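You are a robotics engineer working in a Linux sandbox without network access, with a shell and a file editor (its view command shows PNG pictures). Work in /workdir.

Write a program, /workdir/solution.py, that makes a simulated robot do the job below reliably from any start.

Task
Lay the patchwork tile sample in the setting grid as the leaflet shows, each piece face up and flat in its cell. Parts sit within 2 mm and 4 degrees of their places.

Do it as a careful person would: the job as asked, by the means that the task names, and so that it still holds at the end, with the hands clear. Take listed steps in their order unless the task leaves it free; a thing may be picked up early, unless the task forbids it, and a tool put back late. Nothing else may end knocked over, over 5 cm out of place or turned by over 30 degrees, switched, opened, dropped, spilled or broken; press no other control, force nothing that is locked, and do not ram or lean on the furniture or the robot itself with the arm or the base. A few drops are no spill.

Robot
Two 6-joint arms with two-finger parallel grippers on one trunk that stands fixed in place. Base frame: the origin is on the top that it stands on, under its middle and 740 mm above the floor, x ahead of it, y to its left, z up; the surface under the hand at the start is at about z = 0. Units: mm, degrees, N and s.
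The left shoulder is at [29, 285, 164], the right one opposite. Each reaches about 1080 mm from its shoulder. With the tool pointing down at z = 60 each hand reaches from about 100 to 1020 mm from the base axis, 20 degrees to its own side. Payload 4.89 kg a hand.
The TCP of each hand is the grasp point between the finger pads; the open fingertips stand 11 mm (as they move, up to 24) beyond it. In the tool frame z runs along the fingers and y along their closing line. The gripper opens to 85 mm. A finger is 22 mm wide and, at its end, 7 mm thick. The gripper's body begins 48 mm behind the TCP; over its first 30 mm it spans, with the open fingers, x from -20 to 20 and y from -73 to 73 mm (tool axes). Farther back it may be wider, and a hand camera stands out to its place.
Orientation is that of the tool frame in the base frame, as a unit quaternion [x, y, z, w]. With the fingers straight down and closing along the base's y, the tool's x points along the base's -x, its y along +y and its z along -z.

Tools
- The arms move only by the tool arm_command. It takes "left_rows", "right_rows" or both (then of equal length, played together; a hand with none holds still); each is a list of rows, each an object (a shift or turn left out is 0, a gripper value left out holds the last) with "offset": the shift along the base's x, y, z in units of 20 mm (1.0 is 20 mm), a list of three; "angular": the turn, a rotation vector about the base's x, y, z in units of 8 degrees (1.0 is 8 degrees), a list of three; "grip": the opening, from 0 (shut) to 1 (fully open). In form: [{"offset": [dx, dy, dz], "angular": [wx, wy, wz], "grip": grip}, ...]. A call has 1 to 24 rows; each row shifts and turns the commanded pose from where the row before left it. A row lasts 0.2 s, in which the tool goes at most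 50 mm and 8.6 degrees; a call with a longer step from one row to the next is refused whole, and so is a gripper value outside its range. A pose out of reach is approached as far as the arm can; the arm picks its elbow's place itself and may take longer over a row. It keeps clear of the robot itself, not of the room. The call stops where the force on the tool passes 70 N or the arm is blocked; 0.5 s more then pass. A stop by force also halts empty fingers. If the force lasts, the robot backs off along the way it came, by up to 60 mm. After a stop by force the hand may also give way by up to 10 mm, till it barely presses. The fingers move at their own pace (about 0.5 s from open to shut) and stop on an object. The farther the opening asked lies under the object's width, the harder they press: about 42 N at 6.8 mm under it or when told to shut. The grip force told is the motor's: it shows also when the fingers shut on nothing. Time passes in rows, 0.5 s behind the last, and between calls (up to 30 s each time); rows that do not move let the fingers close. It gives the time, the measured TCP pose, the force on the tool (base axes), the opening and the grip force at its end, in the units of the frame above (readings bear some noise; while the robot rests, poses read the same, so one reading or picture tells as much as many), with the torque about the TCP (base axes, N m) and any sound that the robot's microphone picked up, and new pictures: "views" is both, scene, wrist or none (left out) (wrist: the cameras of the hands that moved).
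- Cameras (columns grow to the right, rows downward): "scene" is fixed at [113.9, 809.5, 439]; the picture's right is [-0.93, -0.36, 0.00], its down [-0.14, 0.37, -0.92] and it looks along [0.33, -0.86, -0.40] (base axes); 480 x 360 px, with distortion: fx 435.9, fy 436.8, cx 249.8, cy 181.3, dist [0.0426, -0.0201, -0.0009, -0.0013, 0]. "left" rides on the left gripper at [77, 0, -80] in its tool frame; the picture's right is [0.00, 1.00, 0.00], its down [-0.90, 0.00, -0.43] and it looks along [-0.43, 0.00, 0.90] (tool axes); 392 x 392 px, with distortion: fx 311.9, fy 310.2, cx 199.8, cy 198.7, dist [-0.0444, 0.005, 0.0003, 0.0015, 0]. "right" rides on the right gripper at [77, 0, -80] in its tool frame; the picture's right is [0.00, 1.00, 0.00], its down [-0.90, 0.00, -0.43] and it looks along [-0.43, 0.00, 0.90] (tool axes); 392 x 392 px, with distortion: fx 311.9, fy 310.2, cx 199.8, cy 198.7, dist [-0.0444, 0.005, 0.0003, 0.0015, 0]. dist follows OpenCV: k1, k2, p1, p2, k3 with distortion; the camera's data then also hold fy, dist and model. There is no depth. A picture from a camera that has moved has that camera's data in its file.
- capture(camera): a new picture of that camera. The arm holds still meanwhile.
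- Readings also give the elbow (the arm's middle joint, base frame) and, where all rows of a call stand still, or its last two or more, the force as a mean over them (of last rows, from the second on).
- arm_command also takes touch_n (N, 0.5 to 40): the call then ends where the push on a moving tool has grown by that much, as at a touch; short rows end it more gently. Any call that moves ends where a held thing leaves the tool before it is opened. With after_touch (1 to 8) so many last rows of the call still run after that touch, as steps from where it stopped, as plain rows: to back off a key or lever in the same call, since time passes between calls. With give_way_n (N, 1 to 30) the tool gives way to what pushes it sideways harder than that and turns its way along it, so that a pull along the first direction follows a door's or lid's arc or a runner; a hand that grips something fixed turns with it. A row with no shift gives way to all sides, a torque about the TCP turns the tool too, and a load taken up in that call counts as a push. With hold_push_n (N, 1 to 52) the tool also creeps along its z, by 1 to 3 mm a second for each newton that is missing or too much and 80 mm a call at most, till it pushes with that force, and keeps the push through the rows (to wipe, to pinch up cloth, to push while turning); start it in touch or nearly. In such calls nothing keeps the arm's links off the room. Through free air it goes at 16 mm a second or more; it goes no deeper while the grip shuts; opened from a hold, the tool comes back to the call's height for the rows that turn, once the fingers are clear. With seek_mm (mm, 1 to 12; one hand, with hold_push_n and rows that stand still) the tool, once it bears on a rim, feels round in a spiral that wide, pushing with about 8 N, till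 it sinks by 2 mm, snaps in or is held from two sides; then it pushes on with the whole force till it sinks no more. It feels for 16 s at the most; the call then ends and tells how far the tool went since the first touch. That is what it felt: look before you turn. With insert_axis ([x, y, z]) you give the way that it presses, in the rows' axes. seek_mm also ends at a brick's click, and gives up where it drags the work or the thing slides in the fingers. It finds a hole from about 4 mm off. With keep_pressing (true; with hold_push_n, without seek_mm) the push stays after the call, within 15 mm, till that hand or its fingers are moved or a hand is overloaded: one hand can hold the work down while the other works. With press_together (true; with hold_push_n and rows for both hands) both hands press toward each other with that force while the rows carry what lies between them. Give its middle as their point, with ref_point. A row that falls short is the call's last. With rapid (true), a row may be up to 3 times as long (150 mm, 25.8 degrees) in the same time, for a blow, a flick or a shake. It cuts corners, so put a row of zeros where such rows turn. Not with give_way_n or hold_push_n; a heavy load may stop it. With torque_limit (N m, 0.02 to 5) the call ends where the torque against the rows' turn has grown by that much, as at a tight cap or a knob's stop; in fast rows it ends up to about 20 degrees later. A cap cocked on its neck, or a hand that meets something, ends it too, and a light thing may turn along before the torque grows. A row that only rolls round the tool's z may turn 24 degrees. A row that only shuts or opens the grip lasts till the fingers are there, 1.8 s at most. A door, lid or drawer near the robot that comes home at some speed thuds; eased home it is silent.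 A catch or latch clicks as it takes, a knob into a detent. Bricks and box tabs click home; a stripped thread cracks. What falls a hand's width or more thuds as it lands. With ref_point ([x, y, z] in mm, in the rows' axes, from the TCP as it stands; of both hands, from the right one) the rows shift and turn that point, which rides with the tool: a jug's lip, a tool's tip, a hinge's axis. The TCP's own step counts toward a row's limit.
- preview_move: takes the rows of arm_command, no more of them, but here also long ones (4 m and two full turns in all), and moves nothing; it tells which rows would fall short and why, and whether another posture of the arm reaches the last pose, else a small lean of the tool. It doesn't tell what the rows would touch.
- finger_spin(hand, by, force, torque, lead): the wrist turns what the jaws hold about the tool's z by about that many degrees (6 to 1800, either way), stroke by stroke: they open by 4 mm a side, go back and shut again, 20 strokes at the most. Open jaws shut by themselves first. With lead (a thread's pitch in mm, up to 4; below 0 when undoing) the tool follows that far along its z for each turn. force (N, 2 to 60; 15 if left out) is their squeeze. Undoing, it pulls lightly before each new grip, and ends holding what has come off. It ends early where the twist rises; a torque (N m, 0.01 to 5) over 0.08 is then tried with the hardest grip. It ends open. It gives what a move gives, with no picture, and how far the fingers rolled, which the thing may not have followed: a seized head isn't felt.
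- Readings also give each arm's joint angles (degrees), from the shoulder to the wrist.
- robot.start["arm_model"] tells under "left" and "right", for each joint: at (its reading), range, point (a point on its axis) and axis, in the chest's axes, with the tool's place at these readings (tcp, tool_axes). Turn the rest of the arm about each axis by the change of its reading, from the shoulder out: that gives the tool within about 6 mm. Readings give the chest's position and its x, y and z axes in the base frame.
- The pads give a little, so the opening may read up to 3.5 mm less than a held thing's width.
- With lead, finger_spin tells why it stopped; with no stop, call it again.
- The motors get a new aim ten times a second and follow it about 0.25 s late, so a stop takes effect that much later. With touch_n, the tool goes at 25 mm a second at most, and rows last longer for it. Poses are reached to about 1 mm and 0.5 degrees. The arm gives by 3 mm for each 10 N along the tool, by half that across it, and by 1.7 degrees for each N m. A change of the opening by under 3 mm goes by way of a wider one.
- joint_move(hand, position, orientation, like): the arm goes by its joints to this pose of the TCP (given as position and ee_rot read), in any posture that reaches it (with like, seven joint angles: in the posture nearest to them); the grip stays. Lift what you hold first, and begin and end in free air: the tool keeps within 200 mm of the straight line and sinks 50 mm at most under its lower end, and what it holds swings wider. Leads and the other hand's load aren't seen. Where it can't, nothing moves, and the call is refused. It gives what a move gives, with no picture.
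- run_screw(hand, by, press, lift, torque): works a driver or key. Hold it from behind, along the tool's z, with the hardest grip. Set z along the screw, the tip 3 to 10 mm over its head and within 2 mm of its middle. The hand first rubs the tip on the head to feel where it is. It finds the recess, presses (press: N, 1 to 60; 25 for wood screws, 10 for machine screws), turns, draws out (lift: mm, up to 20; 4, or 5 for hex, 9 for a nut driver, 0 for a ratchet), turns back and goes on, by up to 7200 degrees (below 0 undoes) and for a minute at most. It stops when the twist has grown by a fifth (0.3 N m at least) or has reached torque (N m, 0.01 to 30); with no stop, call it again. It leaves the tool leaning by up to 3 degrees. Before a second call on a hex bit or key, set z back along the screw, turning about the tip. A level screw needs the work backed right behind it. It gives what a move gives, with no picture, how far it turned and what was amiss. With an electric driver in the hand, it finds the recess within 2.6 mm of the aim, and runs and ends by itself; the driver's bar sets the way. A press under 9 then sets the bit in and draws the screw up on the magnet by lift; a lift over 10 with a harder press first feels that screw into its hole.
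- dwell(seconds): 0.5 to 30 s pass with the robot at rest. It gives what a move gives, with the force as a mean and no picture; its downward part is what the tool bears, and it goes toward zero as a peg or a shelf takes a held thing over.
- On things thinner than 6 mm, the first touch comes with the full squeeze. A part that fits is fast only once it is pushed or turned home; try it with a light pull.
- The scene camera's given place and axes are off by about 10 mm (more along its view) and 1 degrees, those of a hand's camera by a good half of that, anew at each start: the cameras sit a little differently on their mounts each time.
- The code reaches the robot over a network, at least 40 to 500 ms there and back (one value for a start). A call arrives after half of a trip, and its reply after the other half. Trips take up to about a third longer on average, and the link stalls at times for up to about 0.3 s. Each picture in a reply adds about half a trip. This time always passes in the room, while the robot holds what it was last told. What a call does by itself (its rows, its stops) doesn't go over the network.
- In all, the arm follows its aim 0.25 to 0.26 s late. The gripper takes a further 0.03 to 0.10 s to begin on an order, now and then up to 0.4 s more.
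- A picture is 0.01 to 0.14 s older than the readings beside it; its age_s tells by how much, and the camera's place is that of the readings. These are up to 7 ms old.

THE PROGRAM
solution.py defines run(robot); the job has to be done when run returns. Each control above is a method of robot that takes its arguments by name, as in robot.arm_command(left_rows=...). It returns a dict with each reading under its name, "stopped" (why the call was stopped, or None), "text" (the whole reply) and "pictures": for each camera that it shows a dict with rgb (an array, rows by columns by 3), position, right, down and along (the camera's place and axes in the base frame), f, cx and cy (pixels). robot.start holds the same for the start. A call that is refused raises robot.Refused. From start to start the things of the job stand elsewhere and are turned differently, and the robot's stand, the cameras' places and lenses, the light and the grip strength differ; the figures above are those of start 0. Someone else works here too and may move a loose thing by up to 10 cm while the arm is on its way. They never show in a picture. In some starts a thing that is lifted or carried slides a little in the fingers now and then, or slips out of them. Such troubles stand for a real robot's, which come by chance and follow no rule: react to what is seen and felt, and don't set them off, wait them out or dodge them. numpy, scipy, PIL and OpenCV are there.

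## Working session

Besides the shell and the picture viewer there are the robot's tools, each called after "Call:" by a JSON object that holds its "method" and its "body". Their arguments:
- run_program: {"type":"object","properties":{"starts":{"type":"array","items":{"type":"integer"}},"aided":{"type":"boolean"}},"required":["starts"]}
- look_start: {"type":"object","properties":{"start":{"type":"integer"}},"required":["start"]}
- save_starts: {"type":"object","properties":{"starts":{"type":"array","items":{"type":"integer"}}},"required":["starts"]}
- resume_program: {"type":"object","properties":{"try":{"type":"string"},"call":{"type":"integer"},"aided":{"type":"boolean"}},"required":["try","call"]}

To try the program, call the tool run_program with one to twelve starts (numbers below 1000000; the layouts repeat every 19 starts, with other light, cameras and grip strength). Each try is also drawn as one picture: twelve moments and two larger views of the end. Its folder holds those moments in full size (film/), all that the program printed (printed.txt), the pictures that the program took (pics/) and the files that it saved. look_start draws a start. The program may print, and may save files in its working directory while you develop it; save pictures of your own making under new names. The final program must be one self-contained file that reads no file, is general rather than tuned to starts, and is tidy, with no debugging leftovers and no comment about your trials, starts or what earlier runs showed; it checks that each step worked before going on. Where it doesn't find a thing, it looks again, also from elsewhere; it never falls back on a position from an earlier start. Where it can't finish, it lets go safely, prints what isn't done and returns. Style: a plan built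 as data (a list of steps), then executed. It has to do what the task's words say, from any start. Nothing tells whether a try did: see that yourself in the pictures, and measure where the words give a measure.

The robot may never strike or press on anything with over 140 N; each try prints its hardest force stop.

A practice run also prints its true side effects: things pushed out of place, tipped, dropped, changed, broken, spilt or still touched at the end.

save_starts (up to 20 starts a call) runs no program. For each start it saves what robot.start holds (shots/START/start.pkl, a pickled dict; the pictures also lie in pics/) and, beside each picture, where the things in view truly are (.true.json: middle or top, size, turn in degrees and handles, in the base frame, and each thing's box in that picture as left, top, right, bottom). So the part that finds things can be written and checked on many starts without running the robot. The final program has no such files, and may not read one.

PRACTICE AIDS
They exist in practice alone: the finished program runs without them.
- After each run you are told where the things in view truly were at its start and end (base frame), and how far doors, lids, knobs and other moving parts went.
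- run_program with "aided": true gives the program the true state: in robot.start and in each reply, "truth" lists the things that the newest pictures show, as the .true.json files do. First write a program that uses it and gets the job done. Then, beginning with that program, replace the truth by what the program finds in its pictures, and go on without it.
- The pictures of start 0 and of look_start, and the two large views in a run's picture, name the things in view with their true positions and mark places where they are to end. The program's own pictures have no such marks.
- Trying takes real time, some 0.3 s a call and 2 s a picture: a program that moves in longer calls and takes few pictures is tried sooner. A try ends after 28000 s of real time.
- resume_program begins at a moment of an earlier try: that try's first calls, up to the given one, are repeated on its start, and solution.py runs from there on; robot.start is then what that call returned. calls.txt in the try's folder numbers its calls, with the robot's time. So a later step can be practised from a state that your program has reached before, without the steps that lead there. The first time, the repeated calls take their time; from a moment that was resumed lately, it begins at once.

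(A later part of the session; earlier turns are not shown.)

```bash
cd /workdir; cat src/a_base.py
```

```text
"""Lays the patchwork tile sample in the setting grid, in the order of the leaflet.

Lengths are in mm and angles in degrees, in the base frame. The pose of a box is
[x, y, z, yaw, pitch, roll] of the middle of its top face.
"""
from collections import namedtuple
from dataclasses import dataclass, field
from functools import cache

import cv2
import numpy as np
from scipy.optimize import least_squares
from scipy.spatial.transform import Rotation

# The leaflet's steps. A cell is the middle of a piece's place in the grid, x away from the robot and y to its
# left; turn is the direction of a strip's length.
Step = namedtuple('Step', 'place kind cell turn')
PLAN = [
    Step('far row, left', 'star', (54, 54), 0),
    Step('far row, middle', 'flower', (54, 0), 0),
    Step('far row, right', 'diamond', (54, -54), 0),
    Step('middle row, left', 'diamond', (0, 54), 0),
    Step('centre', 'scroll', (0, 0), 0),
    Step('middle row, right', 'wheel', (0, -54), 0),
    Step('near row, left', 'flower', (-54, 54), 0),
    Step('near row, middle', 'wheel', (-54, 0), 0),
    Step('near row, right', 'star', (-54, -54), 0),
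    Step('far border', 'strip', (95, 0), 90),
    Step('left border', 'strip', (0, 95), 0),
    Step('right border', 'strip', (0, -95), 0),
    Step('near border', 'strip', (-95, 0), 90),
    Step('far left corner', 'corner', (95, 95), 0),
    Step('far right corner', 'corner', (95, -95), 0),
    Step('near left corner', 'corner', (-95, 95), 0),
    Step('near right corner', 'corner', (-95, -95), 0),
]

# Grey levels of one eighth of each tile's face, whose pattern has the symmetry of a square.
PATTERNS = {
    'star': '445535899997322368999971148999987127999986269999766999865998753765412120011126',
    'flower': '778999986447458898667783458668899236589999355777893255557378864887556788875210',
    'diamond': '566887202789678861037898985004888973016888631378874468886788865887558656557789',
    'scroll': '864432367764422123677423221246434342122258653213694345458555535233212110120422',
    'wheel': '223259975456002798643330376443333243334577234689984789986888864557864787665322',
}
THICKNESS = 14.0
SIZES = {**dict.fromkeys(PATTERNS, (50.0, 50.0, THICKNESS)),
         'strip': (158.0, 24.0, THICKNESS), 'corner': (24.0, 24.0, THICKNESS)}
TRAY_FLOOR, GRID_FLOOR, GRID_TOP = 6.0, 18.0, 23.0
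GRID_INNER, GRID_OUTER = 108.0, 125.0
LAID_TOP, LOOSE_TOP = GRID_FLOOR + THICKNESS, TRAY_FLOOR / 2 + THICKNESS
LEAFLET_WIDTH, LEAFLET_HEIGHT, LEAFLET_DEPTH, LEAFLET_SLANT = 420.0, 265.0, 195.0, np.radians(27)

UP = np.array([0.0, 0.0, 1.0])
TOOL_DOWN = np.diag([-1.0, 1.0, -1.0])
CAMERA_SLANT = 25.5
CAMERA_IN_TOOL = np.array([77.0, 0.0, -80.0])
CAMERA_AXES = Rotation.from_euler('YZ', [-CAMERA_SLANT, 90], degrees=True).as_matrix()
FULL_OPENING = 85.0
WRIST_LENGTH, WRIST_OFFSET = 242.0, 134.0
# Balls (x, y, z, radius) in the tool frame that enclose the hand, its camera and the wrist.
HAND = np.array([(0, 42, 0, 20), (0, -42, 0, 20), (0, 50, -45, 25), (0, -50, -45, 25), (0, 0, -80, 45),
                 (0, 0, -130, 47), (0, 0, -185, 48), (0, 0, -242, 60), (77, 0, -92, 32)], float)
# The rail on the wall: its distance behind the middle of the grid, its height and its radius.
RAIL = (384.0, 235.0, 10.0)
CARRY_HEIGHT, TRAVEL_HEIGHT = 68.0, 90.0
GRIP_DEPTH, SQUEEZE = 12.0, 5.0
PATIENCE = 10


class Setback(Exception):
    """A move or a check did not work out; the step may be tried again."""


# ------------------------------------------------------------------ geometry

def axes_of(angles):
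    return Rotation.from_euler('ZYX', angles, degrees=True).as_matrix()


def angles_of(axes):
    return Rotation.from_matrix(axes).as_euler('ZYX', degrees=True)


def turn_z(yaw):
    cos, sin = np.cos(np.radians(yaw)), np.sin(np.radians(yaw))
    return np.array([[cos, -sin, 0.0], [sin, cos, 0.0], [0.0, 0.0, 1.0]])


def tool_axes(yaw, lean=0.0, roll=0.0):
    """Fingers down, turned by yaw; a lean above 0 points them back, under the camera."""
    return axes_of([yaw, lean, roll]) @ TOOL_DOWN


def wrap(angle, period=360.0):
    return (angle + period / 2) % period - period / 2


def finger_reach(opening):
    """How far the fingertips stand beyond the TCP."""
    return np.interp(opening, [0, 24, 40, 50, 60, 70, 85], [23.8, 23.9, 22.5, 21.1, 19.2, 16.5, 10.8])


def lattice(xs, ys):
    x, y = np.meshgrid(xs, ys, indexing='ij')
    return np.stack([x, y, 0 * x], -1)


def search(score, start, spread, rounds, count=140):
    """Cross-entropy search for the vector near start that scores best."""
    random = np.random.default_rng(0)
    mean, cover = np.zeros(len(start)), np.eye(len(start))
    for _ in range(rounds):
        trials = random.multivariate_normal(mean, cover, count)
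        elite = trials[np.argsort(-score(start + trials * spread))[:count // 7]]
        mean, cover = elite.mean(0), 0.75 * np.cov(elite.T) + 0.25 * cover
    best = start + mean * spread
    return best, float(score(best[None])[0])


# ------------------------------------------------------------------ pictures

def sample(image, uv):
    flat = np.asarray(uv, np.float32).reshape(-1, 2)
    count = len(flat)
    flat = np.resize(flat, (-(-count // 1024), 1024, 2))
    out = cv2.remap(image, flat, None, cv2.INTER_LINEAR, borderMode=cv2.BORDER_CONSTANT)
    return out.reshape((-1,) + image.shape[2:])[:count].reshape(uv.shape[:-1] + image.shape[2:])


class View:
    """A picture of a hand camera; mount holds the shift and turn that correct its given pose."""

    def __init__(self, picture, mount, opening=FULL_OPENING, wood=None):
        self.picture, self.opening, self.wood = picture, opening, wood
        self.rgb = np.asarray(picture['rgb'], np.float32)
        given = np.array([picture['right'], picture['down'], picture['along']]).T
        self.tool_axes = Rotation.from_matrix(given).as_matrix() @ CAMERA_AXES.T
        self.tool_place = np.array(picture['position'], float) - self.tool_axes @ CAMERA_IN_TOOL
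        self.images = {}
        self.set_mount(mount)
        self.mask_fingers()

    def set_mount(self, mount):
        self.place = self.tool_place + self.tool_axes @ (CAMERA_IN_TOOL + mount[:3])
        self.axes = self.tool_axes @ Rotation.from_rotvec(mount[3:], degrees=True).as_matrix() @ CAMERA_AXES

    def mask_fingers(self):
        self.valid = np.zeros(self.rgb.shape[:2], np.float32)
        self.valid[2:-2, 2:-2] = 1
        half, tip = self.opening / 2, finger_reach(self.opening) + 1
        outline = [(half - 1, tip), (half + 9, tip), (half + 20, tip - 30), (half + 20, -30), (half - 1, -30)]
        for side in (-1, 1):
            points = np.array([(x, side * y, z) for x in (-12, 12) for y, z in outline])
            uv = self.project(points @ self.tool_axes.T + self.tool_place)
            cv2.fillConvexPoly(self.valid, cv2.convexHull(np.int32(uv)), 0)

    def project(self, points):
        local = np.float32(points - self.place) @ np.float32(self.axes)
        depth = np.maximum(local[..., 2], 1.0)
        x, y = np.clip(local[..., 0] / depth, -1.5, 1.5), np.clip(local[..., 1] / depth, -1.5, 1.5)
        lens = self.picture
        k1, k2, p1, p2, k3 = map(float, lens.get('dist', np.zeros(5)))
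        r = x * x + y * y
        gain = 1 + r * (k1 + r * (k2 + r * k3))
        return np.stack([lens['f'] * (x * gain + 2 * p1 * x * y + p2 * (r + 2 * x * x)) + lens['cx'],
                         lens.get('fy', lens['f']) * (y * gain + p1 * (r + 2 * y * y) + 2 * p2 * x * y)
                         + lens['cy']], -1)

    def sees(self, points):
        return sample(self.valid, self.project(points)) > 0.99

    def pixels_per_mm(self, point):
        return self.picture['f'] / np.linalg.norm(point - self.place)

    def footprint(self, z):
        """Where the line of sight meets the level z, and how far off that is."""
        distance = (z - self.place[2]) / self.axes[2, 2]
        return self.place + self.axes[:, 2] * distance, distance

    def at_level(self, points, z):
        """Where the lines of sight through the points meet the level z."""
        return self.place + (points - self.place) * (z - self.place[2]) / (points[..., 2:] - self.place[2])

    def smooth(self, blur):
        blur = max(0.5, round(blur * 4) / 4)
        if blur not in self.images:
            self.images[blur] = cv2.GaussianBlur(self.rgb, (0, 0), blur)
        return self.images[blur]

    def tints(self, blur):
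        """Blueness and greenness, which shadows hardly change."""
        return np.log(self.smooth(blur) + 12) @ np.float32([[-1, -0.5], [0, 1], [1, -0.5]])

    def slopes(self, blur):
        """Gradients of relative brightness and of the tints, to the right and downward."""
        if ('slopes', blur) not in self.images:
            grey, level = self.smooth(blur).mean(2), self.smooth(8).mean(2) + 30
            tints = 2.5 * self.tints(blur + 0.25)
            self.images['slopes', blur] = [np.dstack([1.7 * cv2.Sobel(grey, cv2.CV_32F, k, 1 - k) / level,
                                                     cv2.Sobel(tints, cv2.CV_32F, k, 1 - k)]) for k in (1, 0)]
        return self.images['slopes', blur]

    def edge_strength(self, lines, blur):
        """Mean contrast across each line of points (..., n, 3), and the share of it that is in view."""
        uv = self.project(lines)
        run = uv[..., -1:, :] - uv[..., :1, :]
        run = (run / (np.linalg.norm(run, axis=-1, keepdims=True) + 1e-6)).astype(np.float32)
        right, down = (sample(slope, uv) for slope in self.slopes(blur))
        across = right * run[..., 1:] - down * run[..., :1]
        along = right * run[..., :1] + down * run[..., 1:]
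        contrast = np.sqrt(np.einsum('...i,...i', across, across)) - 0.7 * np.sqrt(np.einsum('...i,...i', along, along))
        seen = sample(self.valid, uv)
        return (np.sqrt(np.maximum(contrast, 0)) * seen).sum(-1) / (seen.sum(-1) + 1), seen.mean(-1)


# ------------------------------------------------------------------ pieces

def face_of(digits):
    quarter = np.zeros((12, 12), np.float32)
    quarter[np.triu_indices(12)] = list(map(int, digits))
    face = np.pad(np.maximum(quarter, quarter.T), (0, 12), mode='symmetric')
    return (face - face.mean()) / face.std()


FACES = {kind: face_of(digits) for kind, digits in PATTERNS.items()}
FACE_STEP = 2.0
FACE_POINTS = lattice(*[(np.arange(24) - 11.5) * FACE_STEP] * 2)
FACE_BLUR = np.exp(-np.subtract.outer(np.arange(24), np.arange(24)) ** 2 / 8).astype(np.float32)


def placed(points, poses):
    """The points of a body at each of the poses: (poses, ..., 3)."""
    moved = points.reshape(-1, 3) @ axes_of(poses[:, 3:]).transpose(0, 2, 1) + poses[:, None, :3]
    return moved.reshape((len(poses),) + points.shape)


@cache
def box_edges(size, inset=0.2):
    """A box's edges as lines of points about its top's middle, and the outward normals of the faces at each.

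    Long edges come in several parts; those of the top come first.
    """
    half, lines, normals = np.array(size) / 2 - [inset, inset, 0], [], []
    for axis, first, second, side in ((0, 1, 2, 1), (1, 0, 2, 1), (0, 1, 2, -1), (1, 0, 2, -1),
                                      (2, 0, 1, 1), (2, 0, 1, -1)):
        parts = 4 if size[axis] > 100 else 1
        for part in np.split(np.linspace(-1, 1, 10 * parts) * (half[axis] - 1.5), parts):
            for sign in (-1, 1):
                normals.append([sign * np.eye(3)[first], side * np.eye(3)[second]])
                lines.append(np.outer(part, np.eye(3)[axis]) + (np.sum(normals[-1], 0) - UP) * half)
    return np.array(lines), np.array(normals)


def top_outline(size, inset=0.2):
    lines, normals = box_edges(size, inset)
    return lines[normals[:, 1, 2] > 0]


def sights(view, points, poses):
    """Directions to the camera from the points of a body at each of the poses, in the body's axes."""
    sight = np.einsum('pi,pij->pj', view.place - poses[:, :3], axes_of(poses[:, 3:]))[:, None] - points
    return sight / np.linalg.norm(sight, axis=-1, keepdims=True)


def edge_weights(view, size, poses):
    """How well the view can show each edge of a box at each of the poses, and tell it from the others."""
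    lines, normals = box_edges(size)
    facing = np.einsum('efi,pei->pef', normals, sights(view, lines.mean(1), poses))
    parting = (facing * (np.abs(normals[:, ::-1]) @ size)).max(-1) * view.pixels_per_mm(poses[0, :3])
    length = np.linalg.norm(lines[:, -1] - lines[:, 0], axis=1) * np.linalg.norm(facing, axis=-1)
    weights = np.clip(parting / 3 - 0.6, 0, 1) * np.clip(length / 10 - 0.4, 0, 1)
    weights[:, normals[:, 1, 2] <= 0] /= 2
    weights[:, ~normals[:, :, 0].any(1)] /= 2 if size[0] > 100 else 1
    return weights


def detail(faces, seen):
    """The local contrast in sampled faces, which is free of broad shadows."""
    def local(values):
        return FACE_BLUR @ (values * seen) @ FACE_BLUR / (FACE_BLUR @ seen @ FACE_BLUR + 1e-3)
    faces = faces - local(faces)
    return seen * faces / np.sqrt(local(faces ** 2) + 0.002)


def face_match(view, kind, poses, blur=1.0):
    """Correlation of a tile's pattern with what the view shows at each pose."""
    uv = view.project(placed(FACE_POINTS, poses))
    seen = sample(view.valid, uv)
    shown = detail(np.log(sample(view.smooth(blur * view.pixels_per_mm(poses[0, :3]))[..., 1], uv) + 10), seen)
    face = detail(0.3 * FACES[kind], np.ones_like(seen[0]))
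    return (shown * face).sum((1, 2)) / np.sqrt((shown ** 2).sum((1, 2)) * (seen * face ** 2).sum((1, 2)) + 1)


def overhang(view, size, poses):
    """How unlike the face of a plain piece the view is just inside its outline, at each pose."""
    inset = round(max(1.2, 2.2 / view.pixels_per_mm(poses[0, :3])), 1)
    outlines = np.array([top_outline(size, inset), top_outline(size, min(inset + 7, size[1] / 2))])
    uv = view.project(placed(outlines, poses))
    colours, seen = np.log(sample(view.smooth(0.5), uv) + 12), sample(view.valid, uv).min(1)
    unlike = np.minimum(np.abs(colours[:, 0] - colours[:, 1]).mean(-1), 0.5)
    return ((unlike * seen).sum(-1) / (seen.sum(-1) + 1)).mean(-1)


def box_score(views, kind, around, blur):
    """A function that tells how well poses close to the given one explain the views."""
    edges = []
    for view in views:
        weights = edge_weights(view, SIZES[kind], around[None])[0]
        lines, weights = box_edges(SIZES[kind])[0][weights > 0], weights[weights > 0]
        weights = weights * np.clip(2 * view.sees(placed(lines, around[None])[0]).mean(1) - 0.5, 0, 1)
        edges.append((lines, weights / (weights.sum() + 1e-3), sights(view, np.zeros(3), around[None])[0, 0, 2] > 0.25))

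    def score(poses):
        total = 0
        for view, (lines, weights, face) in zip(views, edges):
            total = total + np.log(1 + 5 * view.edge_strength(placed(lines, poses), blur)[0]) @ weights
            if face and kind in FACES:
                total = total + 3 * face_match(view, kind, poses, max(1.0, 0.6 * blur))
            elif face and kind == 'strip':
                total = total - 2.5 * overhang(view, SIZES[kind], poses)
        return total / len(views)
    return score


def fit_box(views, kind, start, spread, rounds=8):
    """The pose at which the views show a piece, within about spread of start along its own axes, and its score."""
    steps = np.diag(np.array(spread, float))
    steps[:3, :3] = steps[:3, :3] @ turn_z(start[3]).T
    shift = np.zeros(6)
    for blur, width in ((2.0, 1.0), (0.8, 0.35)):
        likeness = box_score(views, kind, start + shift @ steps, blur)
        shift, score = search(lambda trials: likeness(start + trials @ steps) - 0.008 * (trials ** 2).sum(1),
                              shift, width, rounds)
    return start + shift @ steps, score


# ------------------------------------------------------------------ grid

def find_grid(view):
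    """Rough place (score, x, y, yaw) of the grey floor within its brown frame."""
    centre, distance = view.footprint(GRID_FLOOR)
    step, best = 2.5, (0.0, 0.0, 0.0, 0.0)
    ticks = step * np.arange(-round(distance * 0.7 / step), round(distance * 0.7 / step) + 1)
    greyness = np.log(view.rgb + 12) @ np.float32([-1, -0.5, 2])
    for yaw in np.arange(-44, 45, 2.0):
        points = lattice(ticks, ticks) @ turn_z(yaw).T + centre
        image, seen = sample(greyness, view.project(points)), view.sees(points).astype(np.float32)
        lines = []
        for axis in (0, 1):
            rise = np.roll(image, -2, axis) - np.roll(image, 2, axis)
            rise = np.clip(rise, -0.8, 0.8) * np.roll(seen, -2, axis) * np.roll(seen, 2, axis)
            lines.append(cv2.GaussianBlur(cv2.blur(rise, (1, 81) if axis else (81, 1)), (0, 0), 1))
        for half in round(GRID_INNER / step) + np.arange(-3, 4):
            sides = [sign * np.roll(lines[axis], sign * half, axis) for axis in (0, 1) for sign in (-1, 1)]
            score = (np.mean(sides, 0) + np.min(sides, 0)) / 2
            peak = np.unravel_index(score.argmax(), score.shape)
            best = max(best, (score[peak], points[peak][0], points[peak][1], yaw))
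    return best


def follow_grid(before, start, after):
    """The grid's place in the view after, by the look of its frame at the place start in the view before."""
    def looks(view, grids, blur):
        poses = np.c_[grids[:, :2], np.full(len(grids), GRID_TOP), grids[:, 2], np.zeros((len(grids), 2))]
        uv = view.project(placed(frame[::1 if blur < 2 else 5], poses))
        colours = np.log(sample(view.smooth(blur), uv) + 12)
        grey = colours.mean(-1, keepdims=True)
        marks = 3 * (colours - grey) + grey - grey.mean(2, keepdims=True)
        return marks, sample(view.valid, uv).min(-1)

    def score(grids, blur):
        (known, shown), (marks, seen) = looks(before, start[None], blur), looks(after, grids, blur)
        alike = np.maximum(0, 1 - np.abs(marks - known).mean((2, 3)) / 0.25)
        return (alike * seen * shown).mean(1) / np.maximum((seen * shown).mean(1), 0.35)

    side = lattice(np.linspace(-120, 120, 40), GRID_OUTER + np.array([-12, -7, -3, -1, 1, 3]))
    frame = np.vstack([side @ turn_z(90 * k) for k in range(4)])
    shifts = np.arange(-104, 105, 4)
    trials = start + np.array([(x, y, yaw) for x in shifts for y in shifts for yaw in range(-14, 15, 2)])
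    grid = trials[np.concatenate([score(part, 2) for part in np.array_split(trials, 20)]).argmax()]
    return search(lambda grids: score(grids, 1), grid, np.array([1.5, 1.5, 0.7]), 10)


def floor_rim(grid):
    """Points along the line where the grid's floor meets its frame, and the outward direction at each."""
    along = np.linspace(-104, 104, 53)
    along = along[np.abs(np.abs(along) - 81) > 4]
    turns = [turn_z(grid[2] + 90 * k) for k in range(4)]
    points = np.vstack([lattice([GRID_INNER], along)[0] @ turn.T for turn in turns])
    return points + [grid[0], grid[1], GRID_FLOOR], np.repeat([turn[:, 0] for turn in turns], len(along), 0)


def trace_rim(view, grid, reach):
    """Which points of the floor's rim the view shows, their pixels and the rim's normal there."""
    points, outward = floor_rim(grid)
    uv = view.project(points)
    run = view.project(points + np.cross(outward, UP)) - uv
    run /= np.linalg.norm(run, axis=1, keepdims=True) + 1e-9
    normal = run[:, ::-1] * [-1, 1]
    normal *= np.sign(((view.project(points + outward) - uv) * normal).sum(1, keepdims=True))
    offsets = np.arange(-reach, reach + 0.1, 0.5)
    probes = uv[:, None] + offsets[:, None] * normal[:, None]
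    blue = view.smooth(0.75)[..., 2]
    fall = np.mean([sample(blue, probes + (k * run - normal / 2)[:, None])
                    - sample(blue, probes + (k * run + normal / 2)[:, None]) for k in (-1.3, 0, 1.3)], 0)
    peak = fall[:, 1:-1].argmax(1) + 1
    before, top, after = (fall[np.arange(len(peak)), peak + k] for k in (-1, 0, 1))
    offset = offsets[peak] + 0.25 * (before - after) / np.minimum(before - 2 * top + after, -1e-6)
    inside = ((view.place - points) * outward).sum(1) < 0
    found = inside & (sample(view.valid, probes).min(1) > 0.99) & (top > 4) & (top >= np.maximum(before, after))
    return found, (uv + offset[:, None] * normal)[found], normal[found]


def adjust(views, mount, grid, reaches):
    """Fits the camera's mount and the grid's place to the floor's rim; also gives the median miss in pixels."""
    def misses(x):
        points = floor_rim(x[6:])[0]
        parts = [x[:3] / 30, x[3:6] / 3]
        for view, (found, uv, normal) in zip(views, traces):
            view.set_mount(x[:6])
            parts.append(((view.project(points[found]) - uv) * normal).sum(1))
        return np.concatenate(parts)

    def slopes(x):
        return np.transpose([(misses(x + step) - misses(x - step)) / 0.1 for step in 0.05 * np.eye(9)])

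    x = np.r_[mount, grid]
    for reach in reaches:
        traces = [trace_rim(view, x[6:], reach) for view in views]
        x = least_squares(misses, x, slopes, loss='soft_l1', f_scale=0.3, ftol=1e-4).x
        left = np.abs(misses(x))
        for view in views:
            view.mask_fingers()
    return x[:6], x[6:], np.median(left) if len(left) > 60 * len(views) else np.inf
```

```bash
cd /workdir; cat src/a2_find.py src/b_arm.py
```

```text
# ------------------------------------------------------------------ finding things

def level_image(view, z, yaw, step, image):
    """The picture laid onto the level z: its points (rows along yaw), their values and which are in view."""
    centre, distance = view.footprint(z)
    count = round(min(distance, 420) * 0.95 / step)
    points = lattice(*[step * np.arange(-count, count + 1)] * 2) @ turn_z(yaw).T + centre
    uv = view.project(points)
    return points, sample(image, uv), (sample(view.valid, uv) > 0.99).astype(np.uint8)


def peaks(score, points, least):
    found = (score == cv2.dilate(score, np.ones((7, 7)))) & (score > least)
    return zip(score[found], points[found])


def tile_hints(view, z):
    """Places (score, kind, pose) where the view resembles a tile's pattern."""
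    blur = 0.5 * FACE_STEP * view.picture['f'] / view.footprint(z)[1]
    for yaw in np.arange(0, 90, 7.5):
        points, grey, _ = level_image(view, z, yaw, FACE_STEP, view.smooth(blur)[..., 1])
        middles = (points[11:-12, 11:-12] + points[12:-11, 12:-11]) / 2
        for kind, face in FACES.items():
            match = cv2.matchTemplate(grey, face, cv2.TM_CCOEFF_NORMED)
            for score, point in peaks(match, middles, 0.58 if kind == 'star' else 0.45):
                if view.sees(point):
                    yield score, kind, np.r_[point, yaw, 0, 0]


def outline_hints(view, z, kinds):
    """Places (score, kind, pose) where the view shows the outline of a piece of these kinds."""
    step = 1.5
    colour = np.log(view.smooth(0.6 * step * view.picture['f'] / view.footprint(z)[1]) + 12)
    for yaw in np.arange(0, 90, 3.0 if 'strip' in kinds else 9.0):
        points, image, seen = level_image(view, z, yaw, step, colour)
        seen = cv2.erode(seen, np.ones((3, 3)))
        edges = [np.linalg.norm(cv2.Sobel(image, cv2.CV_32F, k, 1 - k, scale=1 / 8), axis=2) for k in (0, 1)]
        edges = [np.sqrt(np.maximum(edges[k] - 0.5 * edges[1 - k], 0)) * seen for k in (0, 1)]
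        for kind in kinds:
            length, width, _ = SIZES[kind]
            for turn in range(0, period_of(kind), 90) if kind == 'strip' or yaw % 9 == 0 else ():
                span, sides = np.array([width, length] if turn else [length, width]) / step, []
                for axis in (0, 1):
                    run = int(span[1 - axis] / 2) * 2 - 1
                    line = cv2.blur(edges[axis], (1, run) if axis else (run, 1))
                    sides += [np.roll(line, sign * round(span[axis] / 2), axis) for sign in (-1, 1)]
                for score, point in peaks((np.mean(sides, 0) + np.min(sides, 0)) / 2, points, 0.19):
                    yield score, kind, np.r_[point, yaw + turn, 0, 0]


def period_of(kind):
    return 180 if kind == 'strip' else 90


def gap_to_box(points, size, pose):
    """Level distance of points from a box's outline; below 0 inside it."""
    local = np.abs((points[..., :2] - pose[:2]) @ turn_z(pose[3])[:2, :2]) - np.array(size[:2]) / 2
    return np.linalg.norm(np.maximum(local, 0), axis=-1) + np.minimum(local.max(-1), 0)


def certainty(view, kind, pose, held=False):
    """How clearly the view shows such a piece at the pose; above 1 it counts as seen."""
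    size = SIZES[kind]
    inside = lattice(*[np.linspace(-1, 1, int(side / 4)) * (side / 2 - 4) for side in size[:2]])
    inside = placed(inside, pose[None])[0]
    if view.sees(inside).mean() < 0.6:
        return 0.0
    if kind in FACES:
        return face_match(view, kind, pose[None])[0] / 0.55
    strength, seen = view.edge_strength(placed(top_outline(size), pose[None])[0], 0.8)
    if np.mean(seen < 0.5) > (0.5 if held else 0.33):
        return 0.0
    strength = strength[seen >= 0.5]
    uv = view.project(inside[view.sees(inside)])
    rough = np.percentile(sum((sample(slope, uv) ** 2).sum(-1) for slope in view.slopes(0.8)), 60) ** 0.25
    sharp = min(np.percentile(strength, 30 if held else 0) / 0.38, strength.mean() * min(1 / 0.65, 0.75 / rough))
    colours = sample(view.smooth(1), uv)
    blueness = np.log((colours[:, 2] + 12) / (colours[:, 0] + 12)) - view.wood[0]
    if kind == 'corner':
        glare = np.median(colours[:, 0]) / min(1.05 * np.median(view.rgb[::8, ::8, 0]), 215)
        return min(sharp, max(1 - np.median(blueness) / 0.1, 1 + 5 * (glare - 1))) / 1.22
    return min(sharp, 0.5 + np.percentile(blueness, 2) / (0.3 if kind == 'strip' else 0.2))


def measure(views, kind, start, play=2.0):
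    """The pose of a piece near start: level, unless a tilt explains the views clearly better."""
    turn, tilts = (0.5 * play, [8, 10]) if kind == 'strip' else (1.5 * play, [12, 12])
    level, plain = fit_box(views, kind, start * [1, 1, 1, 1, 0, 0], [play, play, 3, turn, 0, 0])
    start = start if start[4:].any() else level
    tilted, score = fit_box(views, kind, start, [play, play, 3, turn, *tilts], rounds=14)
    return tilted if score > plain + 0.08 else level


def resting_box(kind, pose):
    """Size and pose of a piece's box, taking the side that is uppermost as its top."""
    length, width, height = SIZES[kind]
    angles = np.r_[pose[3:5], wrap(pose[5], 90)]
    size = (length, height, width) if round((pose[5] - angles[2]) / 90) % 2 else SIZES[kind]
    return size, np.r_[middle_of(SIZES[kind], pose) + size[2] / 2 * axes_of(angles)[:, 2], angles]


def middle_of(size, pose):
    return pose[:3] - size[2] / 2 * axes_of(pose[3:])[:, 2]


@cache
def box_sides(size):
    """Points spread over each side of a box, about its top's middle, with the sides' normals and areas."""
    normals, half = np.vstack([np.eye(3), -np.eye(3)]), np.array(size) / 2
    spread = lattice(*[np.linspace(-1, 1, 4)] * 2).reshape(-1, 3)
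    points = [np.roll(spread, 1 + side, axis=1) * (half - 2.5) + (normals[side] - UP) * half for side in range(6)]
    return np.array(points), normals, np.prod(size) / (np.abs(normals) @ size)


def evidence(views, kind, poses, blur):
    """How much speaks for a piece at each of the poses: edges, its pattern, and plain sides of its colour."""
    size, total = SIZES[kind], np.zeros(len(poses))
    points, normals, areas = box_sides(size)
    lines, spots = placed(box_edges(size)[0], poses), placed(points, poses)
    upward = np.maximum(axes_of(poses[:, 3:])[:, 2] @ normals.T, 0)[..., None]
    for view in views:
        strength, seen = view.edge_strength(lines, blur)
        weights = edge_weights(view, size, poses) * seen
        total += ((np.log(1 + 5 * strength) - 1) * weights).sum(1) / (weights.sum(1) + 1)
        facing = (sights(view, points.mean(1), poses) * normals).sum(-1)
        shares = np.maximum(facing - 0.1, 0) * areas
        shares /= shares.sum(1, keepdims=True) + 1
        uv = view.project(spots)
        colours, seen = np.log(sample(view.smooth(blur), uv) + 12), sample(view.valid, uv)
        usual = (colours * seen[..., None]).sum(2, keepdims=True) / (seen.sum(2)[..., None, None] + 1e-3)
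        blueness = colours[..., 2] - colours[..., 0] - view.wood[0]
        flaws = upward * np.clip(blueness - 0.02 if kind == 'corner' else 0.2 - blueness, 0, 0.25)
        flaws += np.abs(colours - usual).mean(-1)
        shown = facing[:, 2] > 0.15
        if kind in FACES and shown.any():
            flaws[:, 2] = 0
            total[shown] += 3 * shares[shown, 2] * (face_match(view, kind, poses[shown], max(1.0, 0.6 * blur)) - 0.2)
        total -= 3 * ((flaws * seen).mean(2) * shares).sum(1)
    return total / len(views)


def posture(views, kind, near, ceiling, vacant):
    """The pose of a piece in any attitude close to near, its lowest point under ceiling; None if there is none.

    Many guesses at its middle and its angles are improved side by side, and the worse ones dropped each round;
    vacant tells which places are open to its middle.
    """
    def posed(guesses):
        return np.c_[guesses[:, :3] + THICKNESS / 2 * axes_of(guesses[:, 3:])[:, :, 2], guesses[:, 3:]]

    random, long, count = np.random.default_rng(0), kind == 'strip', 8192
    yaws = random.normal(near[3], 4, count) if long else random.uniform(-180, 180, count)
    rolls = np.where(random.random(count) < 0.3, random.choice([0, 90, 180], count), random.uniform(-95, 95, count))
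    angles = np.c_[yaws, random.normal(0, 4, count), rolls]
    heights = np.abs(axes_of(angles)[:, 2]) @ SIZES[kind] / 2 + random.uniform(0, ceiling, count)
    places = near[:2] + random.normal(0, [18 if long else 8, 8], (count, 2)) @ turn_z(near[3])[:2, :2].T
    guesses = np.c_[places, heights, angles][:, None]
    guesses[:400, 0] = np.r_[middle_of(SIZES[kind], near), near[3:]] + random.normal(0, 1.5, (400, 6))
    for keep, reach in zip((512, 256, 128, 64, 48, 32, 16, 16, 8, 8, 8, 1), np.geomspace(4, 0.5, 12)):
        scores = evidence(views, kind, posed(guesses.reshape(-1, 6)), np.clip(round(reach), 0.8, 3))
        scores = scores.reshape(guesses.shape[:2]) - 5 * ~vacant(guesses[..., :3])
        order = np.argsort(-scores.max(1))[:keep]
        best = guesses[order, scores[order].argmax(1)]
        steps = random.normal(0, 0.6 * reach, (keep, max(5, 1536 // keep), 6))
        steps[:, 0] = 0
        guesses = best[:, None] + steps * ([1, 1, 1, 0.7, 1, 4] if long else [1, 1, 1, 3, 3, 3])
    best[:, 5] = wrap(best[:, 5], 360 if kind in FACES else 180)
    return posed(best)[0] if scores.max() > {'strip': 0.05, 'corner': 0.2}.get(kind, 0.28) else None


def changed(before, after, points):
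    """Which points of a lattice look different in two views from the same place, shadows aside."""
    first, second = (np.log(sample(view.smooth(1), view.project(points)) + 12) for view in (before, after))
    seen = before.sees(points) & after.sees(points)
    change = (second - first) * seen[..., None]
    broad = cv2.medianBlur(np.uint8(np.clip(128 + 200 * change, 0, 255)), 41)
    change -= (broad - np.float32(128)) / 200
    grey = change.mean(-1)
    return seen & (np.abs(grey) + 2 * np.linalg.norm(change - grey[..., None], axis=-1) > 0.2)


def overlap(kind, pose, other_kind, other_pose):
    """Whether the middle of one piece is in the other."""
    gap = min(gap_to_box(pose, SIZES[other_kind], other_pose), gap_to_box(other_pose, SIZES[kind], pose))
    return gap < 4 and abs(pose[2] - other_pose[2]) < 11


def find_pieces(view, z, kinds, possible, least=1.0):
    """The pieces (kind, pose, certainty) in view that lie face up near the level z, at places that are possible."""
    hints = [hint for hint in tile_hints(view, z) if hint[1] in kinds] if set(kinds) & set(FACES) else []
    if set(kinds) - set(FACES):
        hints += outline_hints(view, z, [kind for kind in kinds if kind not in FACES])
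    found, tried = [], []
    for _, kind, pose in sorted(hints, key=lambda hint: -hint[0])[:1500]:
        if (any(kind == k and np.hypot(*(pose - p)[:2]) < 9 for k, p in tried) or not possible(pose)
                or any(overlap(kind, pose, k, p) for k, p, sure in found if sure > 1)
                or certainty(view, kind, pose) < 0.45):
            continue
        tried.append((kind, pose))
        pose = fit_box([view], kind, pose, [1.5, 1.5, 3, 1 if kind == 'strip' else 3, 0, 0], rounds=5)[0]
        if 0.7 < certainty(view, kind, pose) < 1.1:
            pose = measure([view], kind, pose)
        if certainty(view, kind, pose) > least and possible(pose):
            found.append((kind, pose, certainty(view, kind, pose)))
        if len(tried) > 60:
            break
    return found


def bare_wood(view, points):
    """Which points on the table the view shows well, which have the colour of wood and which are plain too."""
    rays = view.place - points
    shown = view.sees(points) & (np.linalg.norm(rays[..., :2], axis=-1) < rays[..., 2])
    contrast = sum((slope ** 2).sum(-1) for slope in view.slopes(1.0)) ** 0.25
    foreign = np.linalg.norm((view.tints(1.5) - view.wood) * [1, 2.5], axis=-1) / 0.33
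    grain = np.percentile(contrast[(foreign < 1) & (view.valid > 0)].tolist() or [0], 75)
    marks = np.float32(np.dstack([foreign, contrast / max(0.75, 1.45 * grain)]))
    wooden = sample(cv2.dilate(marks, np.ones((3, 3))), view.project(points)) < 1
    return shown, wooden[..., 0], wooden.all(-1)


def leaflet_points(leaflets, along, up):
    """Points on the leaflet's sheet for each place (x, y, yaw) of the middle of its lower edge."""
    local = np.stack([up * np.sin(LEAFLET_SLANT), along, up * np.cos(LEAFLET_SLANT)], -1)
    poses = np.zeros((len(leaflets), 6))
    poses[:, [0, 1, 3]] = leaflets
    return placed(local, poses)


def find_leaflet(views, grid):
    """Place (x, y, yaw) of the leaflet's lower edge, by its white margin against the wood, and a score."""
    half, rise = LEAFLET_WIDTH / 2, np.linspace(10, 110, 8)
    along = np.r_[np.linspace(-1, 1, 16) * (half - 15), np.full(8, -half), np.full(8, half)]
    up = np.r_[np.zeros(16), rise, rise]
    inward_along, inward_up = np.r_[np.zeros(16), np.ones(8), -np.ones(8)], np.r_[np.ones(16), np.zeros(16)]
    tints = [view.tints(1.5)[..., 0] for view in views]

    def score(leaflets, reach=3.0):
        total, count = 0, 0
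        pair = [leaflet_points(leaflets, along + k * inward_along, up + 2 * k * inward_up) for k in (reach, -reach)]
        for view, tint in zip(views, tints):
            uv = view.project(np.array(pair))
            seen = sample(view.valid, uv).min(0)
            total, count = total + np.clip(np.subtract(*sample(tint, uv)), -0.3, 0.3) * seen, count + seen
        return (total / (count + 0.3)).mean(1)

    trials = np.array([(x, y, yaw) for x in range(130, 280, 8) for y in range(-150, 151, 12)
                       for yaw in range(-18, 19, 3)]) + [grid[0], grid[1], 0]
    return search(score, trials[score(trials, 7.0).argmax()], np.array([4, 8, 1.5]), 8)


# ------------------------------------------------------------------ arms

def raised(pose, height):
    return pose + np.r_[0, 0, height, 0, 0, 0]


def backed(pose, distance):
    """The tool pose drawn back along the fingers."""
    return pose - np.r_[distance * tool_axes(*pose[3:])[:, 2], 0, 0, 0]


def backed_to(pose, height):
    return backed(pose, max(0, height - pose[2]) / max(0.5, -tool_axes(*pose[3:])[2, 2]))


def camera_at(place, yaw, lean):
    """The tool pose that puts its camera at this place."""
    return np.r_[place - tool_axes(yaw, lean) @ CAMERA_IN_TOOL, yaw, lean, 0]


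def along(poses, stride, swing):
    """Poses on the straight legs through the given ones, at most stride and swing apart."""
    legs = np.diff(poses, axis=0)
    lengths = np.maximum(np.linalg.norm(legs[:, :3], axis=1) / stride, np.abs(legs[:, 3:]).sum(1) / swing)
    counts = np.maximum(1, np.ceil(lengths)).astype(int)
    return np.vstack([start + np.outer(np.arange(1, count + 1) / count, leg)
                      for start, leg, count in zip(poses, legs, counts)])


class Arm:
    """One arm. A tool pose is [x, y, z, yaw, lean, roll]; aim is the pose last commanded."""

    def __init__(self, robot, name):
        self.robot, self.name = robot, name
        self.side = 1 if name == 'left' else -1
        self.base = np.array(robot.start['arm_model'][name]['point'][0][:2])
        self.mount, self.bias, self.wood = np.zeros(6), np.zeros(3), None
        self.rest = np.r_[400, 555 * self.side, 265, 0, 0, 0]
        self.first_views, self.overhead = {}, None
        self.aim = np.zeros(6)
        self.read(robot.start)
        self.aim = self.pose.copy()

    def read(self, reply):
        axes = Rotation.from_quat(reply[self.name + '_ee_rot']).as_matrix()
        self.pose = np.r_[reply[self.name + '_position'], angles_of(axes @ TOOL_DOWN)]
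        self.pose[3] = self.aim[3] + wrap(self.pose[3] - self.aim[3])
        self.opening = reply[self.name + '_grip_width']
        self.stopped = reply.get('stopped')

    def rows(self, poses, opening=None):
        poses = np.vstack([self.aim, poses])
        turns = Rotation.from_euler('ZYX', poses[:, 3:], degrees=True)
        grip = {} if opening is None else {'grip': float(np.clip(opening / FULL_OPENING, 0, 1))}
        return [{'offset': (shift / 20).tolist(), 'angular': (turn / 8).tolist(), **grip} for shift, turn
                in zip(np.diff(poses[:, :3], axis=0), (turns[1:] * turns[:-1].inv()).as_rotvec(degrees=True))]

    def play(self, poses, opening=None, **options):
        """Runs through the poses, one a row; tells whether the tool got to the last of them."""
        for first in range(0, len(poses), 24):
            part = poses[first:first + 24]
            reply = self.robot.arm_command(**{self.name + '_rows': self.rows(part, opening)}, **options)
            self.aim[3] = (self.aim[3] + part[-1, 3]) / 2
            self.read(reply)
            miss = self.pose - part[-1]
            if self.stopped or np.linalg.norm(miss[:3]) > 8 or np.abs(miss[3:]).max() > 2:
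                self.aim = self.pose.copy()
                return False
            self.aim = part[-1] + 0.25 * miss
        return True

    def go(self, *poses, opening=None, **options):
        """Moves along straight legs through the poses, easing into the last one."""
        path = np.vstack([self.aim, along(np.vstack([self.aim, *poses]), 40, 8)])
        tail = path[-2] + np.outer([0.45, 0.73, 0.89, 0.97, 1], path[-1] - path[-2])
        return self.play(np.vstack([path[1:-1], tail]), opening, **options)

    def settle(self, pose, within, tries=8):
        """Nudges the tool until it reads within a little of the pose."""
        for _ in range(tries):
            miss = pose - self.pose
            if np.linalg.norm(miss[:3]) < within or not self.play(self.aim + np.outer([0.3, 0.5, 0.6], miss)):
                break

    def touch_down(self, depth):
        """Lowers the tool by up to depth; tells whether it met something on the way."""
        return not self.play(along(np.array([self.aim, raised(self.aim, -depth)]), 1.5, 8), touch_n=2.5)

    def grip(self, opening):
        self.play(self.aim[None].copy(), opening)

    def reaches(self, route, onward, opening):
        """Asks the robot whether it can follow the route and, in finer steps, the poses onward from its end."""
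        fine = along(np.vstack([route[-1], *onward]), 12, 30) if onward else np.empty((0, 6))
        for stride in (40, 80, 160, 320):
            poses = np.vstack([along(np.vstack([self.aim, *route]), stride, stride / 2), fine])
            if len(poses) <= 24:
                reply = self.robot.preview_move(**{self.name + '_rows': self.rows(poses, opening)})
                return 'every row is in reach' in reply['text']
        return False

    def arc(self, start, end):
        """Poses that lead from start to end round the arm's base."""
        angles = np.array([self.heading(start), self.heading(end)])
        radii = np.linalg.norm([start[:2] - self.base, end[:2] - self.base], axis=1)
        shares = np.linspace(0, 1, 3 + int(abs(angles[1] - angles[0]) / 40))[1:-1]
        return [np.r_[self.base + max(330, radii @ [1 - share, share]) * turn_z(angles @ [1 - share, share])[:2, 0],
                      (start + share * (end - start))[2:]] for share in shares]

    def heading(self, place):
        return np.degrees(np.arctan2(*(place[:2] - self.base)[::-1]))

    def twist(self, pose):
        """How far the last joint is turned at a tool pose; infinite where the wrist is too near the arm's base."""
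        wrist = backed(pose, WRIST_LENGTH)
        radius = np.linalg.norm(wrist[:2] - self.base)
        if radius < 240:
            return np.inf
        return abs(pose[3] - self.heading(wrist) - self.side * np.degrees(np.arcsin(WRIST_OFFSET / radius)))

    def look(self):
        picture = self.robot.capture(camera=self.name)['pictures'][self.name]
        return View({**picture, 'position': picture['position'] + self.bias}, self.mount, self.opening, self.wood)
```

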